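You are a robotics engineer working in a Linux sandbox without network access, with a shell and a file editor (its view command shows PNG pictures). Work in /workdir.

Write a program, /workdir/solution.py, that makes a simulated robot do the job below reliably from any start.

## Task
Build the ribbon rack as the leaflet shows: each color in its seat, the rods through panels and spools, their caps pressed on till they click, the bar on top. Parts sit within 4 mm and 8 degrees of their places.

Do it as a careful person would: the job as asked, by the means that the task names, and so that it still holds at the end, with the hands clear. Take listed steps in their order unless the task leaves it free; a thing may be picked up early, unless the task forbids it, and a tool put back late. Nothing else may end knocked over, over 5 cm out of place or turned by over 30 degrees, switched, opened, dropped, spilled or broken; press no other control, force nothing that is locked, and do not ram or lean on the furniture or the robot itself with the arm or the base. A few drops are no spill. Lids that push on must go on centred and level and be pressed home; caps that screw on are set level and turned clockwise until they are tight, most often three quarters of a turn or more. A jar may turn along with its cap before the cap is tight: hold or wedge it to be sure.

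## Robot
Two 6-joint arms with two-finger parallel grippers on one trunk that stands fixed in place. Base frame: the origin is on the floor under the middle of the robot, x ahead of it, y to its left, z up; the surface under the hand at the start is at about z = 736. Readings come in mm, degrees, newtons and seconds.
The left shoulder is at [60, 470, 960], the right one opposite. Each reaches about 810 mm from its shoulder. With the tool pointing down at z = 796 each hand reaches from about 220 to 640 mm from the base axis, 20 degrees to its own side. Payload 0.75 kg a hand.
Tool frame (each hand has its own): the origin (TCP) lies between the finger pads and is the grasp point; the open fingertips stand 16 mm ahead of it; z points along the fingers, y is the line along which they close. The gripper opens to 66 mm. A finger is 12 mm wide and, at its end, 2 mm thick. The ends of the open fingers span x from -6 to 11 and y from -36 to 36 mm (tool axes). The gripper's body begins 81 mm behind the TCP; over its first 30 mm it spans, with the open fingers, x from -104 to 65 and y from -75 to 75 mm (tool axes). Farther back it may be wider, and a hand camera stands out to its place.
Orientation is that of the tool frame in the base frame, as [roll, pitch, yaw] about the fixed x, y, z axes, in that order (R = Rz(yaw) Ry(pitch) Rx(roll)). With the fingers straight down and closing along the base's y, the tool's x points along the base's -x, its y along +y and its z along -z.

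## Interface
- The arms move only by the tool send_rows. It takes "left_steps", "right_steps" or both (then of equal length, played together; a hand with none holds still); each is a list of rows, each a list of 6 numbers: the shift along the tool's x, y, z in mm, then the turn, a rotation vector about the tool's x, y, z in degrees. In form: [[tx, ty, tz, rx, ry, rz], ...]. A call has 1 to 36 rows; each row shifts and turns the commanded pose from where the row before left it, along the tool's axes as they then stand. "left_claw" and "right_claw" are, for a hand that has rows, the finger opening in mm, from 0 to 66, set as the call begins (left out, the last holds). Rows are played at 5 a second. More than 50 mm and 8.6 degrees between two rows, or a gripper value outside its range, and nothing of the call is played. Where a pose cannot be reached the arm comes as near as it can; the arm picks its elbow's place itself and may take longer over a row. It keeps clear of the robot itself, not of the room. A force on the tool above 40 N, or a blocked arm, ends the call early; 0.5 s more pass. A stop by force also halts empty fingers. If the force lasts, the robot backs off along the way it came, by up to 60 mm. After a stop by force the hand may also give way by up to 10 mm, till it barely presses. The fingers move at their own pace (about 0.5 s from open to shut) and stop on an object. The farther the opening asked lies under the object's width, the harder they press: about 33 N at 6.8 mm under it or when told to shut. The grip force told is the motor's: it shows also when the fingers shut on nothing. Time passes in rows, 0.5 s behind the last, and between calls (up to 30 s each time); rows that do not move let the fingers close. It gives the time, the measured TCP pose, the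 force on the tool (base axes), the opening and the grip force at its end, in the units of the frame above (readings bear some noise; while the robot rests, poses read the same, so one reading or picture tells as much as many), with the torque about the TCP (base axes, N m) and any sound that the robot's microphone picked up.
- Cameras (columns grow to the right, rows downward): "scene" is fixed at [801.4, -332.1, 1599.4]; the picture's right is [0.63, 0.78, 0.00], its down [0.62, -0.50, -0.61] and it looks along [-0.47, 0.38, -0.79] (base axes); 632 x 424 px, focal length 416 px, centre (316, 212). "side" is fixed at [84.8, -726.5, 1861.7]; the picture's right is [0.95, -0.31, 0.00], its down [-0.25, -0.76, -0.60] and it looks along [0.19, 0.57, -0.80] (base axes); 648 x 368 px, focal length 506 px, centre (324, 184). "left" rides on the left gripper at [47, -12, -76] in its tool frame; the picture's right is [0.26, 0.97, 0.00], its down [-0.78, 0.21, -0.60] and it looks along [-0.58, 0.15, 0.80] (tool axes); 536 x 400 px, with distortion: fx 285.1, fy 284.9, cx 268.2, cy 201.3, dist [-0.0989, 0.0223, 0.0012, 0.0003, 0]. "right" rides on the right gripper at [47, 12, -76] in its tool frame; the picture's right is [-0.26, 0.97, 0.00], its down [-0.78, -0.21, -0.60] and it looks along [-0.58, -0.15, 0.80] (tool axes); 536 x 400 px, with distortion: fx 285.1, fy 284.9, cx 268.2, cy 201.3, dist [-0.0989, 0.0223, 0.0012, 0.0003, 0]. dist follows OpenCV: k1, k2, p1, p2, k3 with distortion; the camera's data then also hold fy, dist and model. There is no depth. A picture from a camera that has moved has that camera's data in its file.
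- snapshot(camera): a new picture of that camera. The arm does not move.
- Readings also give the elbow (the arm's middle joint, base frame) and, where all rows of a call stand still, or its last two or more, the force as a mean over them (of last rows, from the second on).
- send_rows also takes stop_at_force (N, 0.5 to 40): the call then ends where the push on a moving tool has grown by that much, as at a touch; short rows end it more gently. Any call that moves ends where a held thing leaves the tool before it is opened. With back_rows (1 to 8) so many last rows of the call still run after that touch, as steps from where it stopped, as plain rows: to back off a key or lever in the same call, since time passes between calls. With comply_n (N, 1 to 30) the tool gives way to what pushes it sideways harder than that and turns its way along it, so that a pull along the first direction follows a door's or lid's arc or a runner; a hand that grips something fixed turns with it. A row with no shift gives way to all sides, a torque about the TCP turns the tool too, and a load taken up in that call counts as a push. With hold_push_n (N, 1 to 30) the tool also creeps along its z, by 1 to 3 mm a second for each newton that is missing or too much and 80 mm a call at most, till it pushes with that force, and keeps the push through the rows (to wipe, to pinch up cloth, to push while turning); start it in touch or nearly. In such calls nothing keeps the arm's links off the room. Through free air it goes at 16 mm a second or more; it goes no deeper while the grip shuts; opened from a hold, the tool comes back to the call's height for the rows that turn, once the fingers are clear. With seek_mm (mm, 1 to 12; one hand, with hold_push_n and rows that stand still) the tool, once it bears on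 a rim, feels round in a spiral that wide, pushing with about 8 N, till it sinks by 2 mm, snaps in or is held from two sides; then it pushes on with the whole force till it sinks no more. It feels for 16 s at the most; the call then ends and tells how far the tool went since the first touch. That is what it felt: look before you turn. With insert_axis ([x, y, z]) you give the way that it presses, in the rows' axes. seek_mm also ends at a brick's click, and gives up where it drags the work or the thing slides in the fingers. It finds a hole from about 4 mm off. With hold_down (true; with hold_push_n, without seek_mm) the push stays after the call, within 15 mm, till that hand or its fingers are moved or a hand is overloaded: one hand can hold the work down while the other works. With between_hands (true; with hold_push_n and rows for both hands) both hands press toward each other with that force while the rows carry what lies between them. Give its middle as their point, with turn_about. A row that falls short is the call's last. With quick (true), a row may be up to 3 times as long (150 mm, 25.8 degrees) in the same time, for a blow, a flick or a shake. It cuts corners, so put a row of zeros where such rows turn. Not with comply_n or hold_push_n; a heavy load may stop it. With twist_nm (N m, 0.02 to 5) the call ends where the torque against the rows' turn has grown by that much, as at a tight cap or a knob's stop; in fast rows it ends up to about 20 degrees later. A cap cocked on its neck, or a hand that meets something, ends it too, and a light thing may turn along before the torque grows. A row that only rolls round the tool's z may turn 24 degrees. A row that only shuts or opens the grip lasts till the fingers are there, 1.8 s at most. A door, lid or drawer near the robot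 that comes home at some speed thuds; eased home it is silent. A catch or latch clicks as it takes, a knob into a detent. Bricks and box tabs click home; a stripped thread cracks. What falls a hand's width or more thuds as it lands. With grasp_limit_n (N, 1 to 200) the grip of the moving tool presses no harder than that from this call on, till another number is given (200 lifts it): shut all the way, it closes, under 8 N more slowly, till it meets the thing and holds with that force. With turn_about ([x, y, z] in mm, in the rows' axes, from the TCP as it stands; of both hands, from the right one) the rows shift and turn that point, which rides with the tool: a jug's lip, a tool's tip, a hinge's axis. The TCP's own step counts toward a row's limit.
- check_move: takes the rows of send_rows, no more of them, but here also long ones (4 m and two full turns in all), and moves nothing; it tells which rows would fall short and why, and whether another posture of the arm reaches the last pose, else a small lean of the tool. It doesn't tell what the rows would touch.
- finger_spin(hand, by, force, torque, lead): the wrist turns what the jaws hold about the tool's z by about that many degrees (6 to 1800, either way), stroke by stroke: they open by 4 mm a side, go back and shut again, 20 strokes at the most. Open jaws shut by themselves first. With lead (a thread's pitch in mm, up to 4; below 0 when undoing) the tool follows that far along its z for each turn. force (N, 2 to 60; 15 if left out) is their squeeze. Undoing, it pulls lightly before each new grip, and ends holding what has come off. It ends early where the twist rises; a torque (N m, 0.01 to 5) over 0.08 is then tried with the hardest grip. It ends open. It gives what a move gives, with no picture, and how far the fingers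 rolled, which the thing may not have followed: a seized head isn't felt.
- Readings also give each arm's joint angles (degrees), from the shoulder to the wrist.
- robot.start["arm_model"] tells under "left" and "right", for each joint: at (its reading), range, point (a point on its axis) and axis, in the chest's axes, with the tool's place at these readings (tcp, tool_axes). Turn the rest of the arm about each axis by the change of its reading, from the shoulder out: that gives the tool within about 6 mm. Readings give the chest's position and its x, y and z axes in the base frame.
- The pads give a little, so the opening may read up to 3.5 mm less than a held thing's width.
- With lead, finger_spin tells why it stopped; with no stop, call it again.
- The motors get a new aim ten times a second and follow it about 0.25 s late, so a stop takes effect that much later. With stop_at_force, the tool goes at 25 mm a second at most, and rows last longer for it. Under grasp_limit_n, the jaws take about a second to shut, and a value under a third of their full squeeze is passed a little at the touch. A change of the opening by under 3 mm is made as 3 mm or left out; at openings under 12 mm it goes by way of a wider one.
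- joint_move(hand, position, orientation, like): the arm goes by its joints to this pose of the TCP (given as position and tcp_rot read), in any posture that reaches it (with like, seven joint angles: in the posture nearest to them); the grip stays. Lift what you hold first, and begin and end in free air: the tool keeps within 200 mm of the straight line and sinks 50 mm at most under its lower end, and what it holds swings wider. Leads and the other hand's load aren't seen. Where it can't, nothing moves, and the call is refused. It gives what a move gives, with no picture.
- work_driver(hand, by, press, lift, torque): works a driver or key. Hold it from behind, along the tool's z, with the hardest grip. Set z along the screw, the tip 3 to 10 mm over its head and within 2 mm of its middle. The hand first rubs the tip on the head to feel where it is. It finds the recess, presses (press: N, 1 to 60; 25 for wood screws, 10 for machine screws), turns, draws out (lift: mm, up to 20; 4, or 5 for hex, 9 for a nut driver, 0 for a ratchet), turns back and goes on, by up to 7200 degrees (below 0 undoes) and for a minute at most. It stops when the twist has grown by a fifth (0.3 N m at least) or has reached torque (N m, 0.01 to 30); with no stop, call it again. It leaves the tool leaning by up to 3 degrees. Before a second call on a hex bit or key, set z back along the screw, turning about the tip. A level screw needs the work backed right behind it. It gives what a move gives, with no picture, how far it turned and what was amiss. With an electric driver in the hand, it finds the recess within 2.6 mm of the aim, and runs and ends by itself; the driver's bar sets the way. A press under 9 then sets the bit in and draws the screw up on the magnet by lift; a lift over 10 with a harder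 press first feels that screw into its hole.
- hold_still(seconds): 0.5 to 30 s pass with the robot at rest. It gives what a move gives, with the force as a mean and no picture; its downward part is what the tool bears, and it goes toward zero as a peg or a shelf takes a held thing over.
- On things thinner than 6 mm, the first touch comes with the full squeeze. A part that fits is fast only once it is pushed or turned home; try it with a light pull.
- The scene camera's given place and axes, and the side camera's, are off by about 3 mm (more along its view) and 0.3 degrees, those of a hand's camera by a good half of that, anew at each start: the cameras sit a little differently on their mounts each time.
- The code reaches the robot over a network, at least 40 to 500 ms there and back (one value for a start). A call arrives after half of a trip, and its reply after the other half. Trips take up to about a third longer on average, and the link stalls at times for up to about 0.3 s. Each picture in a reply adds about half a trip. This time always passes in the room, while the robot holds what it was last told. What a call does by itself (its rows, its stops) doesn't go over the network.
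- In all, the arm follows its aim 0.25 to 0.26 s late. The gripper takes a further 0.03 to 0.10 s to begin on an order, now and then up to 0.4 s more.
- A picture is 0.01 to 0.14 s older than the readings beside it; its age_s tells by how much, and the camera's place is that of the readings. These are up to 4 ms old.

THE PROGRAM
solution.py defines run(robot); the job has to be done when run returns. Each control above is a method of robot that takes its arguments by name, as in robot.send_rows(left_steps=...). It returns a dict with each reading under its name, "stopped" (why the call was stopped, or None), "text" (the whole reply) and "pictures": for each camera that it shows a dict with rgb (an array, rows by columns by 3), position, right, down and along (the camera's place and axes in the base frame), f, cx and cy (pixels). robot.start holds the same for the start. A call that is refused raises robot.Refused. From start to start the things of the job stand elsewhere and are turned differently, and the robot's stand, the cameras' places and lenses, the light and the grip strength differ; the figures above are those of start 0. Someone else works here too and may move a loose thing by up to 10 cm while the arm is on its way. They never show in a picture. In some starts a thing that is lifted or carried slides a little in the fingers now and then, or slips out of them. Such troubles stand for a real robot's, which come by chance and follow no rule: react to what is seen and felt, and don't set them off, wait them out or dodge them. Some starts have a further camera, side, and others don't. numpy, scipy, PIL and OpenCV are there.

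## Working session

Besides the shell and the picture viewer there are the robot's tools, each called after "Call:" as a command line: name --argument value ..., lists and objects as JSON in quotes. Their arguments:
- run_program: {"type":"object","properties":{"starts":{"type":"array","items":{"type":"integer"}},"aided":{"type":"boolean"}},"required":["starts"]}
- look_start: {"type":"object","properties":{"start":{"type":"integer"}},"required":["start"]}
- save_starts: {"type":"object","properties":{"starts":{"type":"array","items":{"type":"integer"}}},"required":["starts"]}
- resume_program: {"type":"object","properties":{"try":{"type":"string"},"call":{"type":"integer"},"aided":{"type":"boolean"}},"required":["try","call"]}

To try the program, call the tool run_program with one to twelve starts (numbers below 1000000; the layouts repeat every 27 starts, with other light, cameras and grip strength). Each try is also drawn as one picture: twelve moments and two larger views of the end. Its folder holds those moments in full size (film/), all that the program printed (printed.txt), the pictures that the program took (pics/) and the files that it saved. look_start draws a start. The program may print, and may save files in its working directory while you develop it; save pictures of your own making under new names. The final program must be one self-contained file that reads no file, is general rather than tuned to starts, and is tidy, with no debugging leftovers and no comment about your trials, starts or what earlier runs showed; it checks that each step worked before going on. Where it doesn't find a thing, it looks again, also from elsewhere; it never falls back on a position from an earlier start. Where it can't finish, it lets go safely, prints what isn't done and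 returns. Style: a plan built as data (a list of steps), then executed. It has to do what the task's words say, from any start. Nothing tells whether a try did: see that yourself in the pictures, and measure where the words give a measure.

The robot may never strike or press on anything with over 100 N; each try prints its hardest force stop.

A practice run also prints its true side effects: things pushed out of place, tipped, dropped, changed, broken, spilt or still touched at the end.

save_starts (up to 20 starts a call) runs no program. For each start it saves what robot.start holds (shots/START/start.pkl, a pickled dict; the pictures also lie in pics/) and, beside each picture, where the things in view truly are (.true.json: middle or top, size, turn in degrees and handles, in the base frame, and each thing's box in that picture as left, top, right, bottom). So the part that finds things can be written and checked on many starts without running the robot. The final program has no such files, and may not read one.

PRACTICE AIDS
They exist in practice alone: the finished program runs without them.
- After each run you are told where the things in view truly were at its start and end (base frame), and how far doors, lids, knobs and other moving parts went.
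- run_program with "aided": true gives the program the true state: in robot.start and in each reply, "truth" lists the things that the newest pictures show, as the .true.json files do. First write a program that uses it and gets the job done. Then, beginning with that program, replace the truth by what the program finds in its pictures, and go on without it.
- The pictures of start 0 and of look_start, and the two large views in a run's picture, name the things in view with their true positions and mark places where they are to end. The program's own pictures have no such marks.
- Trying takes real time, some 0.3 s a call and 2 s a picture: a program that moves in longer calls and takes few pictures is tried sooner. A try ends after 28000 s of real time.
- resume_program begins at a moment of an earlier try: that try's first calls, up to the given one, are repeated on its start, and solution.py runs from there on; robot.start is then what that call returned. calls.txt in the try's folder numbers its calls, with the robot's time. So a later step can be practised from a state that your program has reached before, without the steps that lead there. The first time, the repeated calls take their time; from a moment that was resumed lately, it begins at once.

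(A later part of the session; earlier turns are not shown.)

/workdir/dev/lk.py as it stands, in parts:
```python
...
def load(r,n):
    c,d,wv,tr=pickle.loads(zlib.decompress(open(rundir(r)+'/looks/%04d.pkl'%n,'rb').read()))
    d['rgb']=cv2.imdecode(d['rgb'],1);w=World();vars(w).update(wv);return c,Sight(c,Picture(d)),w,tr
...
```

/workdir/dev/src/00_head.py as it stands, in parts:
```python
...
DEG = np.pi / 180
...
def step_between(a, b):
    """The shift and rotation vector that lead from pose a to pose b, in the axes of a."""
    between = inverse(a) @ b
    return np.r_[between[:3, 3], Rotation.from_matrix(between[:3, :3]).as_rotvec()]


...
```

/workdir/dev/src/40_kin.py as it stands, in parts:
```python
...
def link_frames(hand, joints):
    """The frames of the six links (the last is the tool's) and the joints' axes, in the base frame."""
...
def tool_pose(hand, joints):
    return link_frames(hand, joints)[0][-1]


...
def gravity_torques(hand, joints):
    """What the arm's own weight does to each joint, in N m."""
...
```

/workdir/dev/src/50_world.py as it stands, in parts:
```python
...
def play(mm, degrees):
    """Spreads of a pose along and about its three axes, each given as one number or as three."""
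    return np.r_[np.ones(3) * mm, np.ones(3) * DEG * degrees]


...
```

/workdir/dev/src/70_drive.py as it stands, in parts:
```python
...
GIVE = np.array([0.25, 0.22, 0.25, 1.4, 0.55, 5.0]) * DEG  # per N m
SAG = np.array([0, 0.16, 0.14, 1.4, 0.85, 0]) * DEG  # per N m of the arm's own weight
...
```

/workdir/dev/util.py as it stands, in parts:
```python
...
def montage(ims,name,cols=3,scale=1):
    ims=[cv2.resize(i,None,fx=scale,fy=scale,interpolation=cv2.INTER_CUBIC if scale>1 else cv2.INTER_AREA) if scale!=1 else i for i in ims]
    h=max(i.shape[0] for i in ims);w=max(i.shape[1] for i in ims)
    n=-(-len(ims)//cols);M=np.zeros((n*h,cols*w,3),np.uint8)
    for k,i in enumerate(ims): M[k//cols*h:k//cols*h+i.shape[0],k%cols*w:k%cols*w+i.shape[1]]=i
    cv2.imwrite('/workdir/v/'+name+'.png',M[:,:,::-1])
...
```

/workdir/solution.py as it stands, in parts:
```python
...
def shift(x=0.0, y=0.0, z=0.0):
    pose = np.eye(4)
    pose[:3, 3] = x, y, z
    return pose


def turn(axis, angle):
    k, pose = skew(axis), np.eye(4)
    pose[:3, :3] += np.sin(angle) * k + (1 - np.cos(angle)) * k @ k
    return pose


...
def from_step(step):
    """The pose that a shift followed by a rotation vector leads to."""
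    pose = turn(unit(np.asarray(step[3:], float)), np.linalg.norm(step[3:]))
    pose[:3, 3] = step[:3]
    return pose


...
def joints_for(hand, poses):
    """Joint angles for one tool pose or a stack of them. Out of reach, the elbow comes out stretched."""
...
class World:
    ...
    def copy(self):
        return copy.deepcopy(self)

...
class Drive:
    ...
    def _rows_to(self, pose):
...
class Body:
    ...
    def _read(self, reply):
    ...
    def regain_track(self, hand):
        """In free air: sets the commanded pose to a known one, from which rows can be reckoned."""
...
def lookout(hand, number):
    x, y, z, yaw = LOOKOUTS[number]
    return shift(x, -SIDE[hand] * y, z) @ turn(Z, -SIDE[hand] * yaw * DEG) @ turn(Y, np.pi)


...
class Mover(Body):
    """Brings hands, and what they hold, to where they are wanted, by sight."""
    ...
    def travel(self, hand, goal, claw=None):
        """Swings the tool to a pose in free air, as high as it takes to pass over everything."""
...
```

View /workdir/v/a.png

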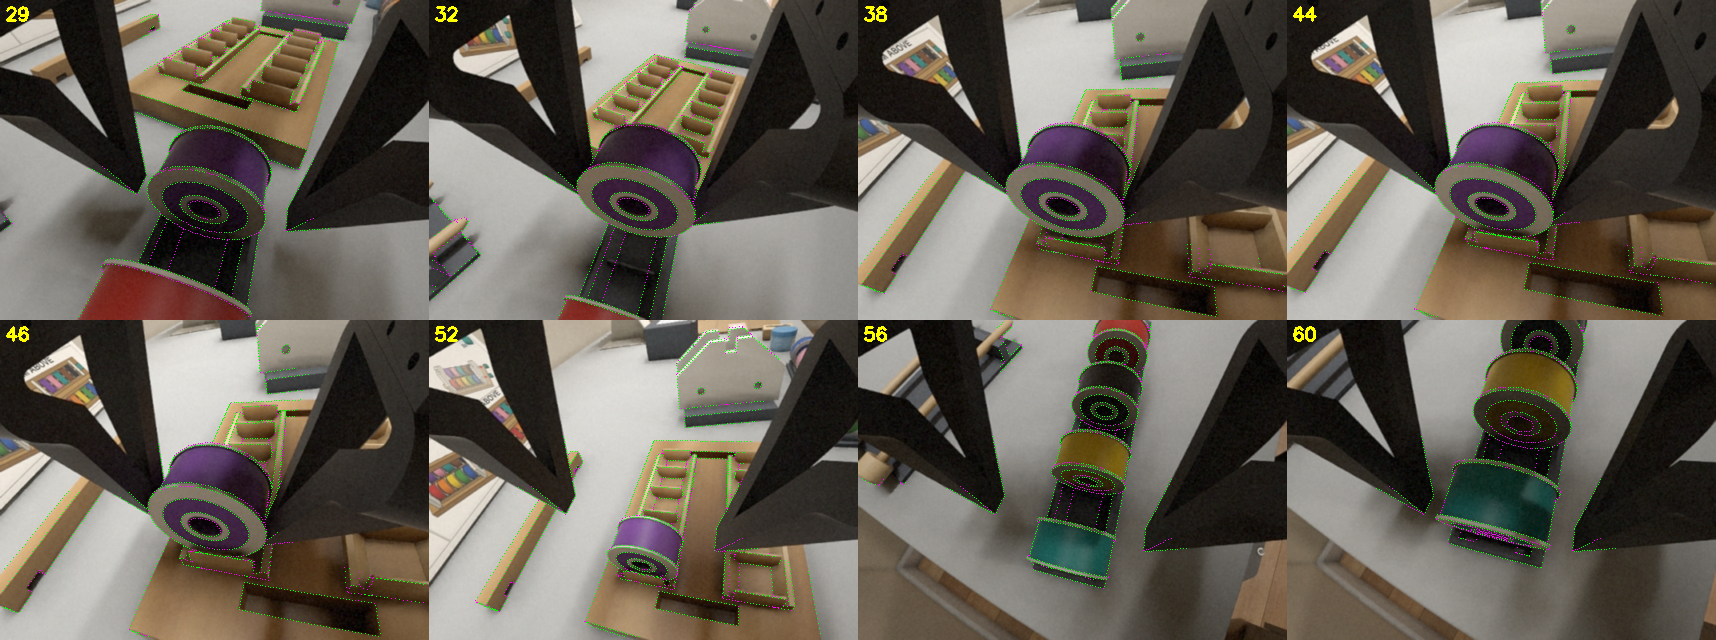

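```bash
cd /workdir/dev; cat >> util.py <<'EOF'

def plot(series,w=880,h=190,grid=1.0,title=''):
    im=np.full((h,w,3),255,np.uint8);lo=min(np.nanmin(s) for s in series);hi=max(np.nanmax(s) for s in series)+1e-9
    Yp=lambda v:(h-6-(np.asarray(v)-lo)/(hi-lo)*(h-12))
    for g in np.arange(np.ceil(lo/grid),hi/grid)*grid:
        cv2.line(im,(0,int(Yp(g))),(w,int(Yp(g))),(215,215,215));cv2.putText(im,'%g'%round(g,3),(0,int(Yp(g))),0,.35,(0,0,0))
    for s,c in zip(series,[(0,0,255),(255,0,0),(0,160,0),(200,0,200),(0,0,0),(200,150,0)]):
        p=np.c_[np.linspace(25,w-4,len(s)),Yp(s)];cv2.polylines(im,[(p*16).astype(np.int32)],False,c,1,cv2.LINE_AA,4)
    cv2.putText(im,title,(40,12),0,.45,(0,0,0));cv2.rectangle(im,(0,0),(w-1,h-1),(0,0,0));return im
EOF
cat > a5.py <<'EOF'
from lib import *
import pickle
L=pickle.load(open('/workdir/runs/014_start23/L.pkl','rb'))
hand='left'
def taus(q,F,M):
    p=tool_pose(hand,q)[:3,3]; fr,ax=link_frames(hand,q)
    return np.sum(ax*(np.cross((p-fr[:,:3,3])/1000,F)+M),1)
QC=np.array([l[1] for l in L]);Q=np.array([l[2] for l in L]);T=np.array([taus(l[2],l[3],l[4]) for l in L])
if __name__=='__main__':
  print(set(l[6] for l in L),set(l[7][-200:] for l in L))
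  n=len(L)//2;ims=[]
  for j in range(6):
    for h in range(2):
        s=slice(h*n,(h+1)*n)
        if j==0: print(Q[s][0]/DEG, gravity_torques(hand,Q[s][0]))
        ims.append(plot([(QC[s,j]-Q[s,j][0])/DEG,(Q[s,j]-Q[s,j][0])/DEG,(Q[s,j]-Q[s,j][0]-GIVE[j]*T[s,j]-SAG[j]*gravity_torques(hand,Q[s][0])[j])/DEG],title='q%d'%(j+1)))
  montage(ims,'a',2)
EOF
python a5.py
```

```text
{None} {''}
[ 50.16  56.59  30.86   3.69  72.55 -10.5 ] [ 0.    8.81  3.52 -0.04  0.24  0.  ]
[40.33 19.51 99.1  -0.29 61.59 20.5 ] [ 0.    5.73  2.91  0.01  0.02 -0.  ]
```

View /workdir/v/a.png

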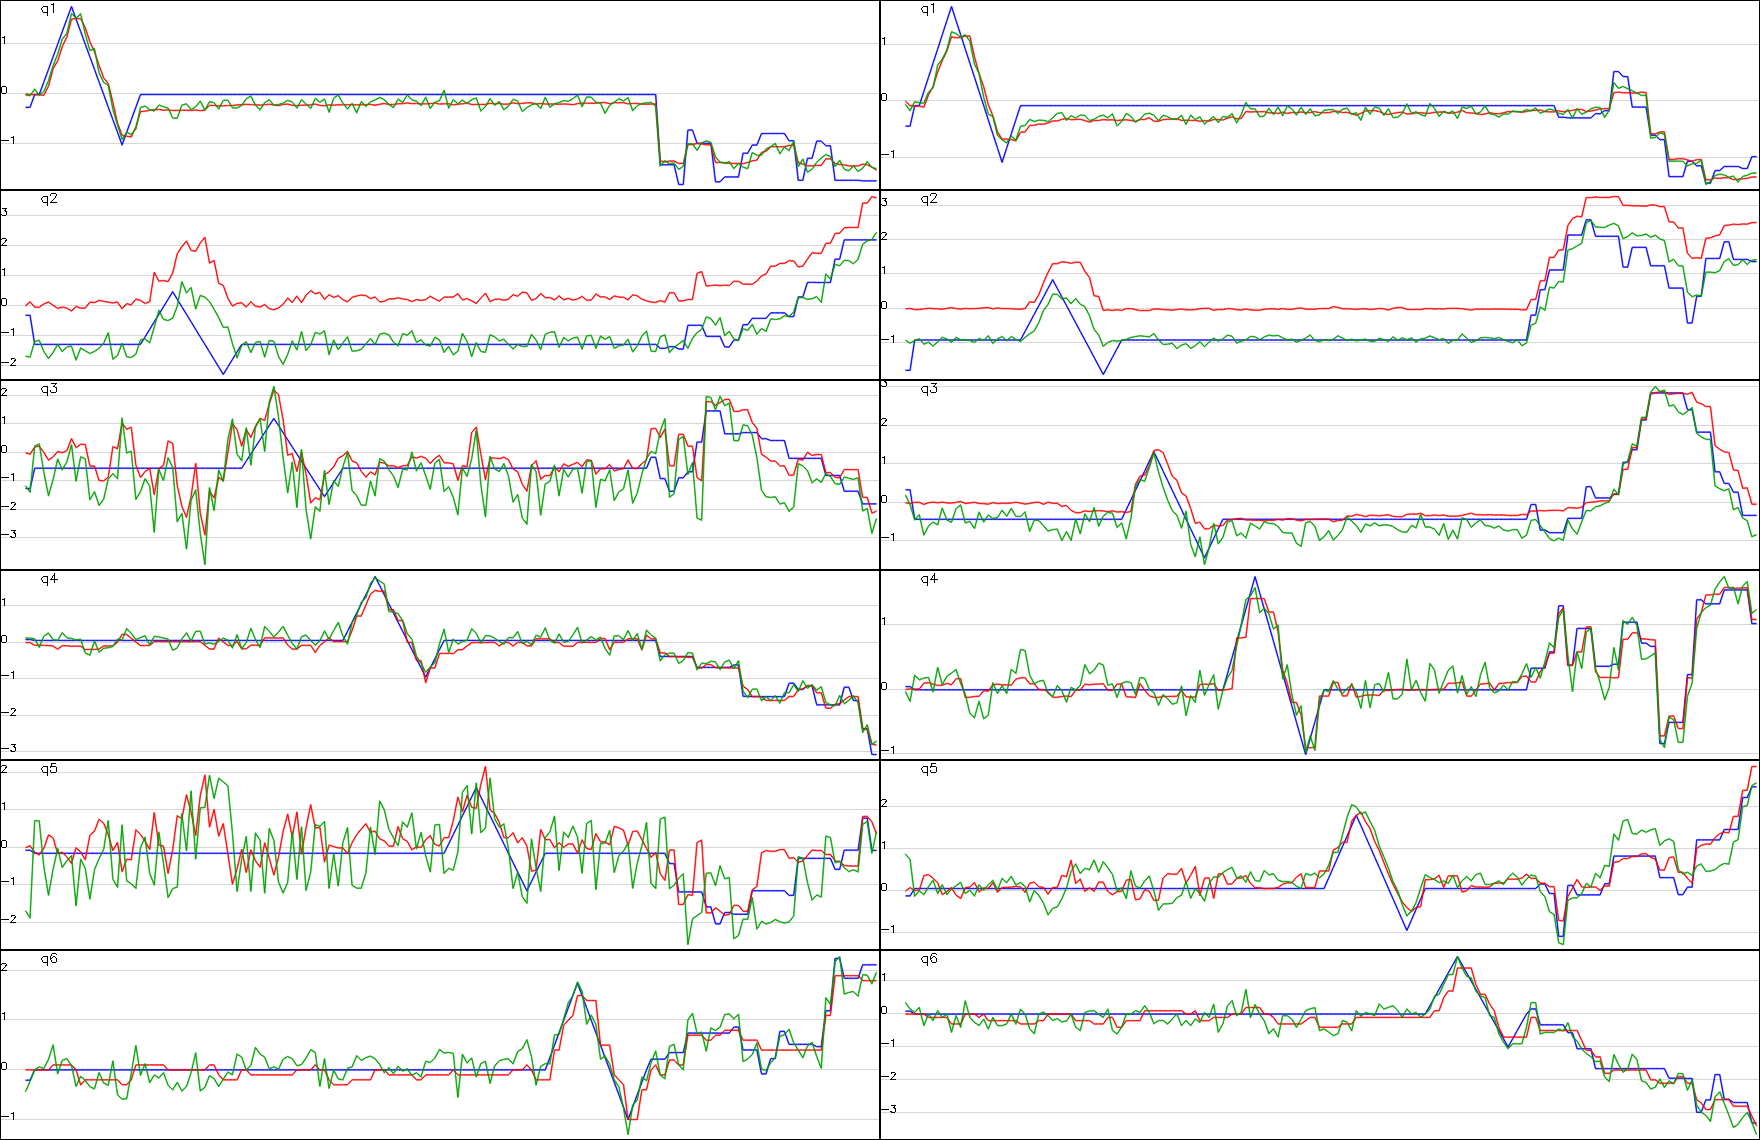

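```bash
cd /workdir/dev; cat > x6.py <<'EOF'

import pickle
def note(*a): pass
def run(robot):
    b=Mover(robot); hand='left'; w=b.world; D=b.drives[hand]; L=[]
    rng=np.random.default_rng(0)
    def log(tag,qc):
        r=b.reply; L.append((tag,qc.copy(),w.joints[hand].copy(),np.array(r[hand+'_ft_force']),np.array(r[hand+'_wrist_torque']),r['t'],r['stopped'],r['text'] if 'reach' in r['text'] else '',np.array(r[hand+'_joint angles']),np.r_[r[hand+'_position'],r[hand+'_tcp_rot']]))
    def go(qc,tag,n=1,z=0,**k):
        q0=joints_for(hand,D.command); rows=[]
        for i in range(n): rows+=D._rows_to(tool_pose(hand,q0+(qc-q0)*(i+1)/n))
        b._read(robot.send_rows(left_steps=rows+[[0.]*6]*z,**k)); log(tag,qc)
    def raw(rows,tag,**k):
        for r in rows: D.command=D.command@from_step(np.r_[r[:3],np.array(r[3:])*DEG])
        b._read(robot.send_rows(left_steps=rows,**k)); log(tag,joints_for(hand,D.command))
    def jm(qc,tag):
        D.command=tool_pose(hand,qc); D.exact=False; b.regain_track(hand); log(tag,qc)
    b.travel('right',lookout('right',0))
    P=shift(468,-37,900)@turn(Z,-60*DEG)@turn(Y,np.pi-20*DEG)
    b.travel(hand,P); A=joints_for(hand,D.command); B=A+np.array([-2,-3,-0,2,2,2])*DEG; B[2]+=4*DEG
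    for i in range(12): raw([[0.]*6],'zero')
    for e in (1e-3,0.03,0.3):
        for i in range(12): raw([[0,e*(-1)**i,0,0,0,0]],'tiny%g'%e)
    for i in range(12): raw([[0,0,0,0,0,0.01*(-1)**i]],'tinyroll')
    for i in range(12): go(B,'B',1); go(A,'A1',1)
    for i in range(12): go(B,'B',1); go(A,'A8',8)
    for i in range(12): go(B,'B',1); go(A,'A8z',8,3)
    for i in range(12): go(B,'B',1); go(A,'Asf',3,stop_at_force=40)
    for i in range(12): go(B,'B',1); jm(A,'Ajm')
    for i in range(12): jm(A,'jmsame')
    pickle.dump(L,open('L.pkl','wb'))
EOF
cat src/*.py x6.py > ../solution.py
```

```text
(no output)
```

Call:
run_program --starts '[23]' --aided true

```text
start 23: the program ran to its end; ended at 219 s after 196 calls; force stops 0; side effects: none; picture: runs/015_start23/film.png
truly, at the start (base frame, mm): oak rack base middle [427.0, -42.0, 755.0], turned 94.0 degrees; red ribbon spool middle [363.0, 159.0, 768.0], turned -164.0 degrees; orange ribbon spool middle [304.0, -292.0, 768.0], turned -178.0 degrees; yellow ribbon spool middle [334.0, 259.0, 768.0], turned -164.0 degrees; green ribbon spool middle [300.0, -188.0, 768.0], turned -178.0 degrees; blue ribbon spool middle [308.0, -396.0, 768.0], turned -178.0 degrees; purple ribbon spool middle [378.0, 109.0, 768.0], turned -164.0 degrees; pink ribbon spool middle [306.0, -344.0, 768.0], turned -178.0 degrees; teal ribbon spool middle [320.0, 309.0, 768.0], turned -164.0 degrees; brown ribbon spool middle [302.0, -240.0, 768.0], turned -178.0 degrees; black ribbon spool middle [349.0, 209.0, 768.0], turned -164.0 degrees; white end panel middle [426.0, -231.0, 791.0], turned -77.0 degrees; white end panel middle [437.0, -280.0, 791.0], turned -77.0 degrees; wooden rod middle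 [481.0, 252.0, 759.0], turned 177.0 degrees; wooden rod middle [533.0, 250.0, 759.0], turned 177.0 degrees; oak tie bar middle [591.0, -12.0, 748.0], turned 97.0 degrees
truly, at the end (base frame, mm): oak rack base middle [427.0, -42.0, 755.0], turned 94.0 degrees; red ribbon spool middle [363.0, 159.0, 768.0], turned -164.0 degrees; orange ribbon spool middle [304.0, -292.0, 768.0], turned -178.0 degrees; yellow ribbon spool middle [334.0, 259.0, 768.0], turned -164.0 degrees; green ribbon spool middle [300.0, -188.0, 768.0], turned -178.0 degrees; blue ribbon spool middle [308.0, -396.0, 768.0], turned -178.0 degrees; purple ribbon spool middle [378.0, 109.0, 768.0], turned -164.0 degrees; pink ribbon spool middle [306.0, -344.0, 768.0], turned -178.0 degrees; teal ribbon spool middle [320.0, 309.0, 768.0], turned -164.0 degrees; brown ribbon spool middle [302.0, -240.0, 768.0], turned -178.0 degrees; black ribbon spool middle [349.0, 209.0, 768.0], turned -164.0 degrees; white end panel middle [426.0, -231.0, 791.0], turned -77.0 degrees; white end panel middle [437.0, -280.0, 791.0], turned -77.0 degrees; wooden rod middle [481.0, 252.0, 759.0], turned 177.0 degrees; wooden rod middle [533.0, 250.0, 759.0], turned 177.0 degrees; oak tie bar middle [591.0, -12.0, 748.0], turned 97.0 degrees
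```

```bash
cd /workdir/dev; cat > a6.py <<'EOF'
from lib import *
import pickle
L=pickle.load(open('/workdir/runs/015_start23/L.pkl','rb'))
hand='left'
for tag in dict.fromkeys(l[0] for l in L):
    S=[l for l in L if l[0]==tag];Q=np.array([l[2] for l in S]);P=np.array([step_between(tool_pose(hand,Q[0]),tool_pose(hand,q)) for q in Q])/play(1,1)
    print('%-9s'%tag,'sd q',Q.std(0)/DEG,'sd tool',P.std(0),'mean lag',(np.array([l[1] for l in S])-Q).mean(0)/DEG)
for tag in ('A8','tiny0.03'):
  for l in L:
    if l[0]==tag: print(l[2]/DEG,l[9],l[3])
EOF
python a6.py
```

```text
zero      sd q [0. 0. 0. 0. 0. 0.] sd tool [0. 0. 0. 0. 0. 0.] mean lag [-0.22 -0.52 -1.07 -0.04 -0.39 -0.01]
tiny0.001 sd q [0. 0. 0. 0. 0. 0.] sd tool [0. 0. 0. 0. 0. 0.] mean lag [-0.22 -0.52 -1.07 -0.04 -0.39 -0.01]
tiny0.03  sd q [0. 0. 0. 0. 0. 0.] sd tool [0. 0. 0. 0. 0. 0.] mean lag [-0.22 -0.52 -1.07 -0.03 -0.38 -0.01]
tiny0.3   sd q [0.   0.19 0.33 0.   0.11 0.  ] sd tool [0.53 0.14 0.6  0.02 0.09 0.01] mean lag [-0.22 -1.11 -0.03 -0.03 -0.63 -0.02]
tinyroll  sd q [0.01 0.08 0.21 0.   0.17 0.  ] sd tool [0.14 0.05 0.36 0.01 0.03 0.01] mean lag [-0.2  -1.23 -0.05 -0.03 -0.58 -0.01]
B         sd q [0.15 0.65 1.24 0.2  0.72 0.53] sd tool [1.07 1.25 1.15 0.15 0.21 0.38] mean lag [-0.27 -2.69  0.38  0.45 -0.35 -0.14]
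A1        sd q [0.11 0.32 0.61 0.1  0.4  0.2 ] sd tool [0.97 1.13 1.27 0.09 0.2  0.14] mean lag [ 0.15 -0.13 -1.98 -0.05  0.05 -0.2 ]
A8        sd q [0.09 0.39 0.78 0.16 0.51 0.22] sd tool [0.54 0.87 0.55 0.16 0.15 0.21] mean lag [ 0.29 -1.1  -0.1   0.11 -0.83 -0.59]
A8z       sd q [0.08 0.62 1.09 0.1  0.69 0.21] sd tool [0.74 0.66 1.61 0.07 0.25 0.19] mean lag [ 0.33 -2.02  1.66  0.22 -1.82 -1.07]
Asf       sd q [0.06 0.78 1.53 0.11 0.88 0.08] sd tool [0.93 0.51 0.77 0.1  0.19 0.1 ] mean lag [ 0.32 -1.82  1.31  0.24 -1.75 -1.33]
Ajm       sd q [0.04 0.22 0.44 0.1  0.37 0.16] sd tool [0.58 0.4  0.29 0.08 0.21 0.14] mean lag [ 0.11 -0.63 -0.99 -0.01 -0.38 -0.35]
jmsame    sd q [0. 0. 0. 0. 0. 0.] sd tool [0. 0. 0. 0. 0. 0.] mean lag [ 0.07 -0.83 -0.7   0.16  0.19 -0.21]
[ 49.74  56.63  31.11   3.51  72.6  -10.4 ] [471.3 -33.8 899.4 180.   20.  120.4] [-8.7  9.2 -0.4]
[ 49.65  57.24  29.92   3.81  73.31 -10.2 ] [ 471.7  -34.3  899.3 -179.7   19.9  120.7] [-9.6 12.5 -1.5]
[ 49.6   57.16  30.02   3.7   73.15 -10.4 ] [ 472.7  -33.9  899.7 -179.9   20.   120.5] [-7.8  9.4 -0.3]
[ 49.46  57.26  29.97   3.99  73.29 -10.4 ] [ 472.9  -33.2  898.8 -179.5   19.9  120.7] [-10.6  12.9  -2. ]
[ 49.68  57.94  28.52   3.69  74.   -10.1 ] [ 472.5  -35.2  899.5 -179.7   19.9  120.8] [-10.9  12.1  -1.5]
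[ 49.62  57.06  30.31   3.8   73.13 -10.  ] [ 471.8  -33.7  899.  -179.5   19.9  121. ] [-10.6  13.   -2.1]
[ 49.7   57.02  30.57   3.4   72.35 -10.2 ] [473.3 -34.8 898.7 179.9  20.4 120.6] [ 4.2 -3.8  1.7]
[ 49.48  57.68  29.14   3.69  73.56 -10.2 ] [ 474.2  -33.6  898.9 -179.8   20.   120.8] [0.2 0.5 2.3]
[49.57 57.69 29.05  3.59 73.74 -9.9 ] [ 473.4  -33.8  899.1 -179.7   19.8  121. ] [-10.6  12.3  -1. ]
[49.65 57.51 29.7   3.62 73.1  -9.9 ] [ 472.9  -34.7  897.8 -179.7   20.   121. ] [ 3.2 -4.6  3. ]
[ 49.45  58.04  28.38   3.72  74.21 -10.  ] [ 474.2  -33.3  899.  -179.7   19.7  121. ] [-9.3 13.9 -2. ]
[49.65 57.34 29.69  3.42 73.22 -9.7 ] [ 473.3  -34.1  899.6 -179.9   20.1  121.1] [-3.2  4.2  0.5]
[ 50.11  56.8   30.67   3.8   72.86 -10.7 ] [ 467.5  -37.3  900.  -179.8   20.   119.7] [-10.3  12.5  -0.8]
[ 50.11  56.8   30.67   3.8   72.86 -10.7 ] [ 467.5  -37.3  900.  -179.8   20.   119.7] [-10.1  11.9  -1.3]
[ 50.11  56.8   30.67   3.8   72.86 -10.7 ] [ 467.5  -37.3  900.  -179.8   20.   119.7] [-10.7  12.   -1.1]
[ 50.11  56.8   30.67   3.8   72.86 -10.7 ] [ 467.5  -37.3  900.  -179.8   20.   119.7] [-10.2  11.7  -0.6]
[ 50.11  56.8   30.67   3.8   72.86 -10.7 ] [ 467.5  -37.3  900.  -179.8   20.   119.7] [-10.3  11.3  -2. ]
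[ 50.11  56.8   30.67   3.8   72.86 -10.7 ] [ 467.5  -37.3  900.  -179.8   20.   119.7] [-10.4  11.   -0.5]
[ 50.11  56.8   30.67   3.8   72.86 -10.7 ] [ 467.5  -37.3  900.  -179.8   20.   119.7] [-10.2  12.   -0.9]
[ 50.11  56.8   30.67   3.8   72.86 -10.7 ] [ 467.5  -37.3  900.  -179.8   20.   119.7] [-10.7  12.5  -1.3]
[ 50.11  56.8   30.67   3.8   72.86 -10.7 ] [ 467.5  -37.3  900.  -179.8   20.   119.7] [-10.4  11.7  -1.4]
[ 50.11  56.8   30.67   3.8   72.86 -10.7 ] [ 467.5  -37.3  900.  -179.8   20.   119.7] [-9.8 11.9 -1.4]
[ 50.11  56.8   30.67   3.8   72.86 -10.7 ] [ 467.5  -37.3  900.  -179.8   20.   119.7] [-10.8  10.4  -1.1]
[ 50.11  56.8   30.67   3.8   72.86 -10.7 ] [ 467.5  -37.3  900.  -179.8   20.   119.7] [-10.8  11.4  -0.6]
```

```bash
cd /workdir/dev; cat > a6.py <<'EOF'
from lib import *
import pickle
from a5 import taus
L=pickle.load(open('/workdir/runs/015_start23/L.pkl','rb'))
hand='left'
for tag in ('tiny0.3','tinyroll','Ajm'):
  print(tag)
  for l in L:
    if l[0]==tag: print(l[2]/DEG,l[9],taus(l[2],l[3],l[4]))
S=[l for l in L if l[0][0]=='A'];P=np.array([l[9] for l in S]);P[:,3]%=360
S=[l for l in L if l[0][0]=='B'];PB=np.array([l[9] for l in S]);PB[:,3]%=360
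montage([plot([P[:,i]-P[0,i],PB[:,i]-PB[0,i]],title=str(i),h=150) for i in range(6)],'a',2)
print(step_between(tool_pose(hand,L[0][1]),tool_pose(hand,S[0][1]))/play(1,1))
EOF
python a6.py
```

```text
tiny0.3
[ 50.11  56.8   30.67   3.8   72.86 -10.7 ] [ 467.5  -37.3  900.  -179.8   20.   119.7] [0.45 1.82 3.19 0.05 3.01 0.02]
[ 50.1   57.49  29.37   3.8   73.27 -10.7 ] [ 468.8  -38.6  900.  -179.9   20.2  119.7] [0.43 1.78 3.14 0.04 2.98 0.03]
[ 50.1   57.49  29.37   3.8   73.27 -10.7 ] [ 468.8  -38.6  900.  -179.9   20.2  119.7] [0.89 1.85 3.22 0.15 3.05 0.04]
[ 50.1   57.41  29.53   3.8   73.2  -10.7 ] [ 468.7  -38.5  900.  -179.9   20.2  119.7] [ 0.35 -0.08  0.97  0.05  1.36  0.01]
[ 50.1   57.41  29.53   3.8   73.2  -10.7 ] [ 468.7  -38.5  900.  -179.9   20.2  119.7] [-0.05  0.44  1.25 -0.05  1.38  0.07]
[ 50.1   57.39  29.55   3.8   73.14 -10.7 ] [ 468.8  -38.6  900.1 -179.9   20.2  119.7] [0.53 0.66 1.66 0.1  1.81 0.02]
[ 50.09  57.39  29.56   3.8   73.05 -10.7 ] [ 469.   -38.8  900.2 -179.9   20.3  119.7] [-0.16 -0.11  0.51 -0.04  0.77  0.05]
[ 50.09  57.39  29.56   3.8   73.05 -10.7 ] [ 469.   -38.8  900.2 -179.9   20.3  119.7] [0.46 0.01 0.52 0.13 0.73 0.05]
[ 50.09  57.39  29.56   3.8   73.05 -10.7 ] [ 469.   -38.8  900.2 -179.9   20.3  119.7] [ 0.57 -0.33  0.49  0.14  0.89  0.07]
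[ 50.1   57.6   29.39   3.8   73.19 -10.7 ] [ 468.8  -38.7  898.7 -179.9   20.2  119.7] [ 0.18  1.51  3.08 -0.02  3.08  0.01]
[ 50.1   57.49  29.6    3.8   73.1  -10.7 ] [ 468.7  -38.5  898.7 -179.9   20.2  119.7] [0.91 0.23 0.65 0.25 0.73 0.03]
[ 50.1   57.55  29.49   3.8   73.16 -10.7 ] [ 468.7  -38.6  898.7 -179.9   20.2  119.7] [0.88 0.02 0.85 0.23 1.13 0.04]
tinyroll
[ 50.1   57.55  29.49   3.8   73.16 -10.7 ] [ 468.7  -38.6  898.7 -179.9   20.2  119.7] [0.58 0.11 0.81 0.15 1.02 0.06]
[ 50.11  57.36  30.18   3.8   72.6  -10.7 ] [ 468.6  -38.6  897.  -179.9   20.2  119.7] [-0.59 -1.18 -1.67 -0.15 -1.39  0.04]
[ 50.1   57.6   29.48   3.8   73.18 -10.7 ] [ 468.7  -38.5  898.2 -179.9   20.1  119.7] [1.3  1.36 2.89 0.3  2.93 0.02]
[ 50.1   57.61  29.43   3.8   73.23 -10.7 ] [ 468.7  -38.5  898.3 -179.9   20.1  119.7] [ 0.26  1.4   3.    0.    3.05 -0.  ]
[ 50.09  57.45  29.77   3.8   72.99 -10.7 ] [ 468.7  -38.4  898.3 -179.9   20.2  119.7] [ 0.17 -0.76 -0.51  0.03 -0.14 -0.02]
[ 50.09  57.45  29.77   3.8   72.99 -10.7 ] [ 468.7  -38.4  898.3 -179.9   20.2  119.7] [ 0.   -0.66 -0.35  0.01  0.01 -0.01]
[ 50.09  57.45  29.77   3.8   72.99 -10.7 ] [ 468.7  -38.4  898.3 -179.9   20.2  119.7] [ 0.1  -0.13 -0.15  0.01 -0.08  0.01]
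[ 50.09  57.45  29.77   3.8   72.99 -10.7 ] [ 468.7  -38.4  898.3 -179.9   20.2  119.7] [ 0.25 -0.64 -0.44  0.05 -0.12  0.  ]
[ 50.09  57.45  29.77   3.8   72.99 -10.7 ] [ 468.7  -38.4  898.3 -179.9   20.2  119.7] [ 0.52 -0.57 -0.5   0.14 -0.25  0.01]
[ 50.1   57.59  29.48   3.8   73.18 -10.7 ] [ 468.7  -38.5  898.3 -179.9   20.1  119.7] [ 0.1   2.04  3.08 -0.02  2.74 -0.01]
[ 50.1   57.59  29.48   3.8   73.18 -10.7 ] [ 468.7  -38.5  898.3 -179.9   20.1  119.7] [ 0.67  1.95  3.07  0.04  2.76 -0.04]
[ 50.1   57.59  29.48   3.8   73.18 -10.7 ] [ 468.7  -38.5  898.3 -179.9   20.1  119.7] [ 0.77  1.64  2.97  0.12  2.86 -0.04]
Ajm
[ 49.67  56.54  31.32   3.99  71.9  -10.5 ] [ 471.9  -35.6  900.  -179.7   20.6  120.5] [ 0.21 -1.31 -1.12  0.15 -0.59  0.07]
[ 49.73  56.84  30.78   3.81  72.75 -10.7 ] [ 470.8  -34.6  899.  -179.7   20.   120.2] [0.11 1.72 3.24 0.04 3.14 0.09]
[ 49.85  56.77  30.86   3.71  72.77 -10.2 ] [ 469.9  -35.   899.2 -179.7   20.   120.6] [0.26 1.98 3.31 0.05 3.06 0.05]
[ 49.81  56.79  30.86   3.7   72.65 -10.5 ] [ 470.5  -35.   899.1 -179.8   20.   120.3] [0.59 1.92 3.26 0.18 3.03 0.12]
[ 49.77  56.9   30.72   3.89  72.92 -10.4 ] [ 470.   -34.7  898.5 -179.5   19.9  120.4] [0.26 1.97 3.43 0.06 3.25 0.06]
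[ 49.76  56.7   30.99   3.79  72.79 -10.2 ] [ 470.2  -34.3  899.2 -179.7   19.9  120.6] [0.37 1.82 3.42 0.12 3.3  0.07]
[ 49.8   56.98  30.39   3.7   73.2  -10.4 ] [ 470.2  -34.5  899.3 -179.8   19.8  120.3] [0.35 1.82 3.38 0.1  3.28 0.08]
[ 49.8   56.99  30.42   3.7   72.93 -10.3 ] [ 470.7  -35.1  899.3 -179.8   20.   120.5] [0.17 1.81 3.09 0.06 2.87 0.09]
[ 49.81  56.81  30.71   3.7   72.81 -10.5 ] [ 470.4  -35.   899.7 -179.9   20.   120.2] [0.24 0.94 2.42 0.08 2.56 0.06]
[ 49.79  56.95  30.55   3.7   72.96 -10.2 ] [ 470.5  -34.7  899.  -179.8   19.9  120.5] [0.55 1.82 3.34 0.16 3.22 0.09]
[ 49.81  57.39  29.7    3.9   73.4  -10.2 ] [ 470.2  -35.8  898.9 -179.5   19.9  120.5] [ 0.11  2.59  3.7  -0.    3.2   0.07]
[ 49.79  57.26  29.86   3.7   73.28 -10.2 ] [ 471.   -35.2  899.4 -179.8   19.9  120.6] [0.12 1.45 2.94 0.03 2.93 0.08]
[ 14.55  12.49 -12.68   1.67   2.59  -4.52]
```

View /workdir/v/a.png

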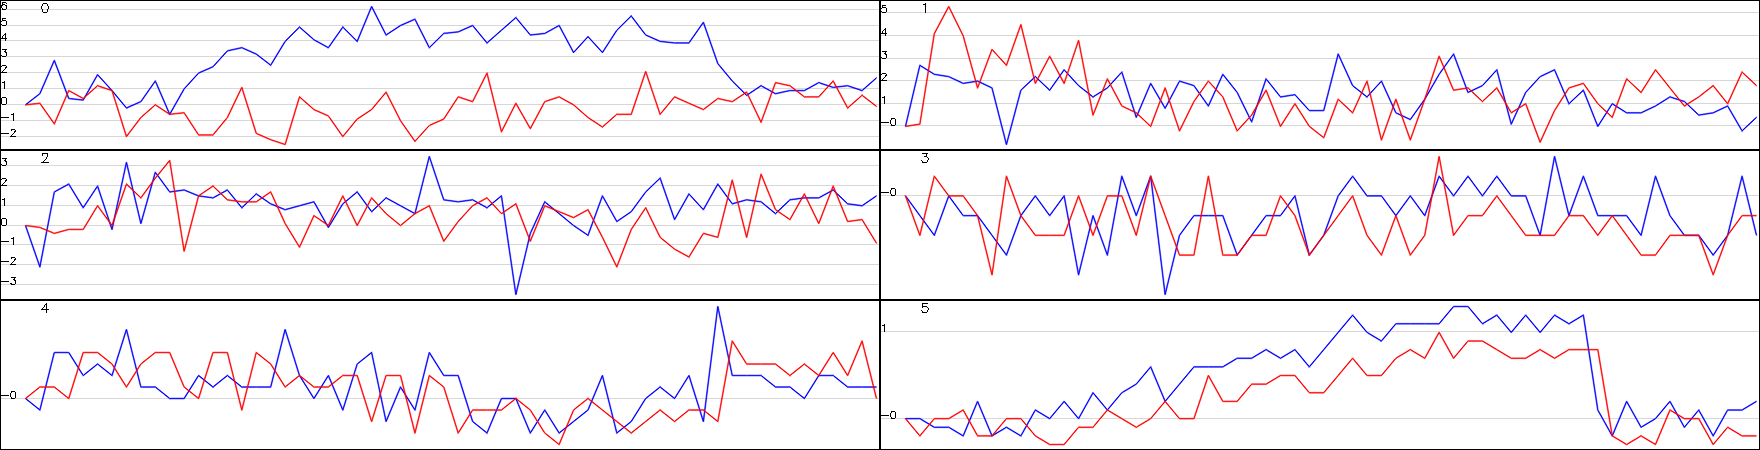

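```bash
cd /workdir/runs; for d in 012*; do echo $d; ls -l --time-style=full-iso $d $d/pics | awk '{print $7,$9}' | sort | sed -n '3,4p;$p'; done; cd /workdir/dev; cat > x6.py <<'EOF'

import pickle,time,os
def note(*a): pass
def run(robot):
    b=Mover(robot); hand='left'; w=b.world; D=b.drives[hand]; L=[]
    print(os.cpu_count(),os.getcwd(),os.uname().nodename)
    def log(tag):
        r=b.reply; L.append((tag,joints_for(hand,D.command),w.joints[hand].copy(),np.array(r[hand+'_ft_force']),np.array(r[hand+'_wrist_torque']),r['t'],r['stopped'],time.time(),np.array(r[hand+'_joint angles']),np.r_[r[hand+'_position'],r[hand+'_tcp_rot']]))
    def go(poses,tag,z=0,**k):
        rows=[]
        for P in poses:
            s=step_between(D.command,P); r=np.r_[s[:3].round(1),(s[3:]/DEG).round(2)]; rows.append(r.tolist())
            D.command=D.command@from_step(np.r_[r[:3],r[3:]*DEG])
        b._read(robot.send_rows(left_steps=rows+[[0.]*6]*z,**k)); log(tag)
    b.travel('right',lookout('right',0))
    P=shift(440,40,860)@turn(Z,-60*DEG)@turn(Y,np.pi-20*DEG)
    b.travel(hand,P); A=D.command.copy()
    H=[6,12,12,9,6,4,2,1,0]
    for i in range(16): go([shift(z=h)@A for h in H],'trans')
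    for i in range(16): go([shift(z=h)@A@from_step(np.r_[0,0,0,.1,.13,.17]*h*DEG) for h in H],'rot')
    for i in range(16):
        go([shift(z=h)@A for h in H[:2]],'up'); go([shift(z=h)@A for h in H[2:]],'down')
    for i in range(16):
        for t,Hs in (('rup',H[:2]),('rdown',H[2:])): go([shift(z=h)@A@from_step(np.r_[0,0,0,.1,.13,.17]*h*DEG) for h in Hs],t)
    for i in range(16):
        for t,Hs in (('cup',H[:2]),('cdown',H[2:])): go([shift(z=h)@A@from_step(np.r_[0,0,0,.1,.13,.17]*h*DEG) for h in Hs],t,comply_n=30)
    pickle.dump(L,open('L.pkl','wb'))
EOF
cat src/*.py x6.py > ../solution.py; hostname
```

```text
012_start0
 
 
22:22:18.662224287 film
012_start22
 
 
22:22:17.346224224 film
012_start28
 
 
22:22:18.754224291 filmbash: hostname: command not found
```

Call:
run_program --starts '[23]' --aided true

```text
start 23: the program ran to its end; ended at 231 s after 132 calls; force stops 0; side effects: none; picture: runs/016_start23/film.png
truly, at the start (base frame, mm): oak rack base middle [427.0, -42.0, 755.0], turned 94.0 degrees; red ribbon spool middle [363.0, 159.0, 768.0], turned -164.0 degrees; orange ribbon spool middle [304.0, -292.0, 768.0], turned -178.0 degrees; yellow ribbon spool middle [334.0, 259.0, 768.0], turned -164.0 degrees; green ribbon spool middle [300.0, -188.0, 768.0], turned -178.0 degrees; blue ribbon spool middle [308.0, -396.0, 768.0], turned -178.0 degrees; purple ribbon spool middle [378.0, 109.0, 768.0], turned -164.0 degrees; pink ribbon spool middle [306.0, -344.0, 768.0], turned -178.0 degrees; teal ribbon spool middle [320.0, 309.0, 768.0], turned -164.0 degrees; brown ribbon spool middle [302.0, -240.0, 768.0], turned -178.0 degrees; black ribbon spool middle [349.0, 209.0, 768.0], turned -164.0 degrees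; white end panel middle [426.0, -231.0, 791.0], turned -77.0 degrees; white end panel middle [437.0, -280.0, 791.0], turned -77.0 degrees; wooden rod middle [481.0, 252.0, 759.0], turned 177.0 degrees; wooden rod middle [533.0, 250.0, 759.0], turned 177.0 degrees; oak tie bar middle [591.0, -12.0, 748.0], turned 97.0 degrees
truly, at the end (base frame, mm): oak rack base middle [427.0, -42.0, 755.0], turned 94.0 degrees; red ribbon spool middle [363.0, 159.0, 768.0], turned -164.0 degrees; orange ribbon spool middle [304.0, -292.0, 768.0], turned -178.0 degrees; yellow ribbon spool middle [334.0, 259.0, 768.0], turned -164.0 degrees; green ribbon spool middle [300.0, -188.0, 768.0], turned -178.0 degrees; blue ribbon spool middle [308.0, -396.0, 768.0], turned -178.0 degrees; purple ribbon spool middle [378.0, 109.0, 768.0], turned -164.0 degrees; pink ribbon spool middle [306.0, -344.0, 768.0], turned -178.0 degrees; teal ribbon spool middle [320.0, 309.0, 768.0], turned -164.0 degrees; brown ribbon spool middle [302.0, -240.0, 768.0], turned -178.0 degrees; black ribbon spool middle [349.0, 209.0, 768.0], turned -164.0 degrees; white end panel middle [426.0, -231.0, 791.0], turned -77.0 degrees; white end panel middle [437.0, -280.0, 791.0], turned -77.0 degrees; wooden rod middle [481.0, 252.0, 759.0], turned 177.0 degrees; wooden rod middle [533.0, 250.0, 759.0], turned 177.0 degrees; oak tie bar middle [591.0, -12.0, 748.0], turned 97.0 degrees
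2 /workdir/runs/016_start23 vm
```

```bash
cd /workdir/dev; cat > a6.py <<'EOF'
from lib import *
import pickle
L=pickle.load(open('/workdir/runs/016_start23/L.pkl','rb'))
hand='left';print(L[0][2]/DEG)
for tag in dict.fromkeys(l[0] for l in L):
    S=[l for l in L if l[0]==tag];Q=np.array([l[2] for l in S]);P=np.array([step_between(tool_pose(hand,Q[0]),tool_pose(hand,q)) for q in Q])/play(1,1)
    I=[i for i,l in enumerate(L) if l[0]==tag and i]
    print('%-9s'%tag,'sd q',Q.std(0)/DEG,'sd tool',P.std(0),'mean lag',(np.array([l[1] for l in S])-Q).mean(0)/DEG,'real',np.mean([L[i][7]-L[i-1][7] for i in I]).round(2))
for tag in ('trans','down'):
  for l in L:
    if l[0]==tag: print(l[2]/DEG,l[9],l[3])
EOF
python a6.py
```

```text
[ 46.93  37.54  75.19   6.11  48.08 -16.5 ]
trans     sd q [0.01 0.08 0.13 0.   0.08 0.05] sd tool [0.73 0.13 0.61 0.03 0.11 0.05] mean lag [-0.18 -0.54 -0.31  0.08 -0.19 -0.03] real 1.74
rot       sd q [0.06 0.06 0.24 0.15 0.3  0.16] sd tool [0.92 0.64 1.19 0.11 0.11 0.13] mean lag [ 0.08 -0.8   0.11 -0.02 -0.59  0.33] real 1.76
up        sd q [0.01 0.03 0.16 0.03 0.17 0.06] sd tool [0.85 0.22 0.6  0.05 0.14 0.05] mean lag [ 0.1  -1.8  -0.8  -0.09 -0.11  0.33] real 0.74
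down      sd q [0.01 0.02 0.19 0.04 0.16 0.06] sd tool [0.92 0.26 0.71 0.05 0.12 0.04] mean lag [ 0.1  -0.87 -0.12  0.06 -0.43  0.11] real 1.35
rup       sd q [0.01 0.03 0.3  0.08 0.25 0.15] sd tool [1.22 0.24 1.26 0.06 0.09 0.12] mean lag [-0.22 -0.76 -1.12  0.08  0.06 -0.21] real 0.81
rdown     sd q [0.01 0.02 0.22 0.19 0.21 0.21] sd tool [0.94 0.44 0.94 0.13 0.1  0.12] mean lag [ 0.1  -0.86  0.01  0.03 -0.53  0.34] real 1.59
cup       sd q [0.01 0.02 0.16 0.09 0.17 0.17] sd tool [0.53 0.28 0.6  0.08 0.06 0.16] mean lag [-0.22 -0.81 -1.47  0.13  0.26 -0.24] real 0.85
cdown     sd q [0.01 0.02 0.15 0.13 0.22 0.13] sd tool [0.38 0.26 0.59 0.07 0.1  0.08] mean lag [ 0.11 -0.9  -0.18  0.12 -0.42  0.24] real 1.51
[ 46.93  37.54  75.19   6.11  48.08 -16.5 ] [ 439.5   40.8  857.8 -179.9   19.9  119.9] [ 1.2 -1.   2.6]
[ 46.91  37.49  75.42   6.1   48.12 -16.5 ] [ 438.8   41.9  856.9 -179.9   19.7  119.9] [ 0.4 -1.7  1.3]
[ 46.91  37.49  75.42   6.1   48.12 -16.5 ] [ 438.8   41.9  856.9 -179.9   19.7  119.9] [0.  0.6 3.3]
[ 46.91  37.48  75.44   6.1   47.93 -16.5 ] [ 439.2   41.5  857.1 -179.9   19.9  119.9] [ 0.7 -2.   3.4]
[ 46.91  37.49  75.42   6.1   48.12 -16.5 ] [ 438.8   41.9  856.9 -179.9   19.7  119.9] [-1.6 -0.8  2.4]
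[ 46.92  37.49  75.41   6.1   48.11 -16.5 ] [ 438.8   41.8  856.9 -179.9   19.7  119.9] [-0.9 -1.3  1.5]
[ 46.92  37.54  75.41   6.1   48.13 -16.6 ] [ 438.7   41.9  856.4 -179.8   19.7  119.9] [-1.2  0.3  1.7]
[ 46.93  37.66  75.35   6.11  47.95 -16.6 ] [ 439.1   41.3  855.8 -179.9   19.7  119.8] [ 1.  -0.6  2. ]
[ 46.93  37.66  75.38   6.11  47.86 -16.6 ] [ 439.2   41.2  855.7 -179.9   19.7  119.8] [ 2.2 -1.5  2.1]
[ 46.94  37.68  75.35   6.11  48.04 -16.6 ] [ 438.8   41.5  855.5 -179.8   19.6  119.9] [ 0.3 -1.   1.4]
[ 46.94  37.67  75.29   6.11  48.17 -16.6 ] [ 438.7   41.5  855.8 -179.8   19.5  119.8] [-0.9  1.1  1.5]
[ 46.93  37.66  75.11   6.11  48.09 -16.6 ] [ 439.6   40.7  857.  -179.9   19.8  119.8] [ 1.5 -2.9  3.2]
[ 46.94  37.67  75.02   6.11  48.09 -16.6 ] [ 439.9   40.3  857.5 -179.9   19.9  119.8] [ 1.1 -1.5  3.5]
[ 46.93  37.62  75.43   6.11  48.12 -16.6 ] [ 438.5   42.   855.5 -179.8   19.6  119.9] [ 2.1 -2.4  2.3]
[ 46.93  37.61  75.47   6.11  48.05 -16.6 ] [ 438.5   41.9  855.5 -179.8   19.6  119.9] [ 0.2 -1.5  2.6]
[ 46.94  37.62  75.27   6.11  48.07 -16.6 ] [ 439.1   41.2  856.5 -179.9   19.7  119.8] [ 2.  -2.9  2.2]
[ 46.64  37.93  74.77   6.11  48.67 -16.6 ] [ 441.3   43.   855.7 -179.8   19.3  120.1] [ 0.6 -1.6  1.7]
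[ 46.65  37.92  74.9    6.11  48.5  -16.6 ] [ 441.2   43.   855.3 -179.8   19.4  120.1] [ 2.4 -2.6  1.8]
[ 46.64  37.94  75.48   6.11  48.08 -16.7 ] [ 440.1   44.4  852.1 -179.8   19.2  120.1] [ 3.3 -3.4  0.2]
[ 46.65  37.9   75.18   6.11  48.29 -16.6 ] [ 440.7   43.6  854.  -179.8   19.3  120.1] [ 1.6 -2.   1.4]
[ 46.66  37.92  75.3    6.21  48.09 -16.8 ] [ 440.5   43.4  853.4 -179.8   19.4  120. ] [ 2.1 -2.9  1.9]
[ 46.66  37.92  75.15   6.22  48.36 -16.8 ] [ 440.4   43.4  854.  -179.7   19.3  120. ] [ 0.  -0.6  1.1]
[ 46.67  37.93  75.15   6.22  48.43 -16.8 ] [ 440.1   43.5  853.8 -179.7   19.2  120. ] [-0.9  0.8  1.5]
[ 46.63  37.93  75.33   6.11  48.14 -16.7 ] [ 440.6   44.   853.  -179.8   19.3  120. ] [ 3.9 -3.1  1. ]
[ 46.64  37.9   75.38   6.11  48.38 -16.7 ] [ 439.8   44.6  852.8 -179.7   19.1  120.1] [0.4 0.2 0.9]
[ 46.63  37.95  74.96   6.11  48.26 -16.7 ] [ 441.7   42.9  854.9 -179.9   19.5  120. ] [ 2.3 -2.3  2.5]
[ 46.66  37.9   75.11   6.11  48.21 -16.7 ] [ 441.1   43.1  854.5 -179.8   19.5  120.1] [ 1.4 -2.7  2.2]
[ 46.67  37.88  75.1    6.12  48.41 -16.7 ] [ 440.6   43.4  854.6 -179.8   19.3  120.1] [ 1.8 -1.4  1.8]
[ 46.65  37.89  75.1    6.11  48.3  -16.7 ] [ 441.    43.3  854.6 -179.8   19.4  120. ] [ 1.6 -1.4  1.9]
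[ 46.65  37.92  74.98   6.11  48.38 -16.7 ] [ 441.2   43.   855.  -179.8   19.4  120. ] [ 0.7 -0.6  2. ]
[ 46.64  37.88  75.37   6.11  48.08 -16.7 ] [ 440.6   43.9  853.3 -179.8   19.4  120.1] [ 3.6 -3.7  1.6]
[ 46.66  37.9   75.25   6.12  48.37 -16.7 ] [ 440.2   44.   853.5 -179.8   19.2  120. ] [ 1.  -1.5  0.5]
```

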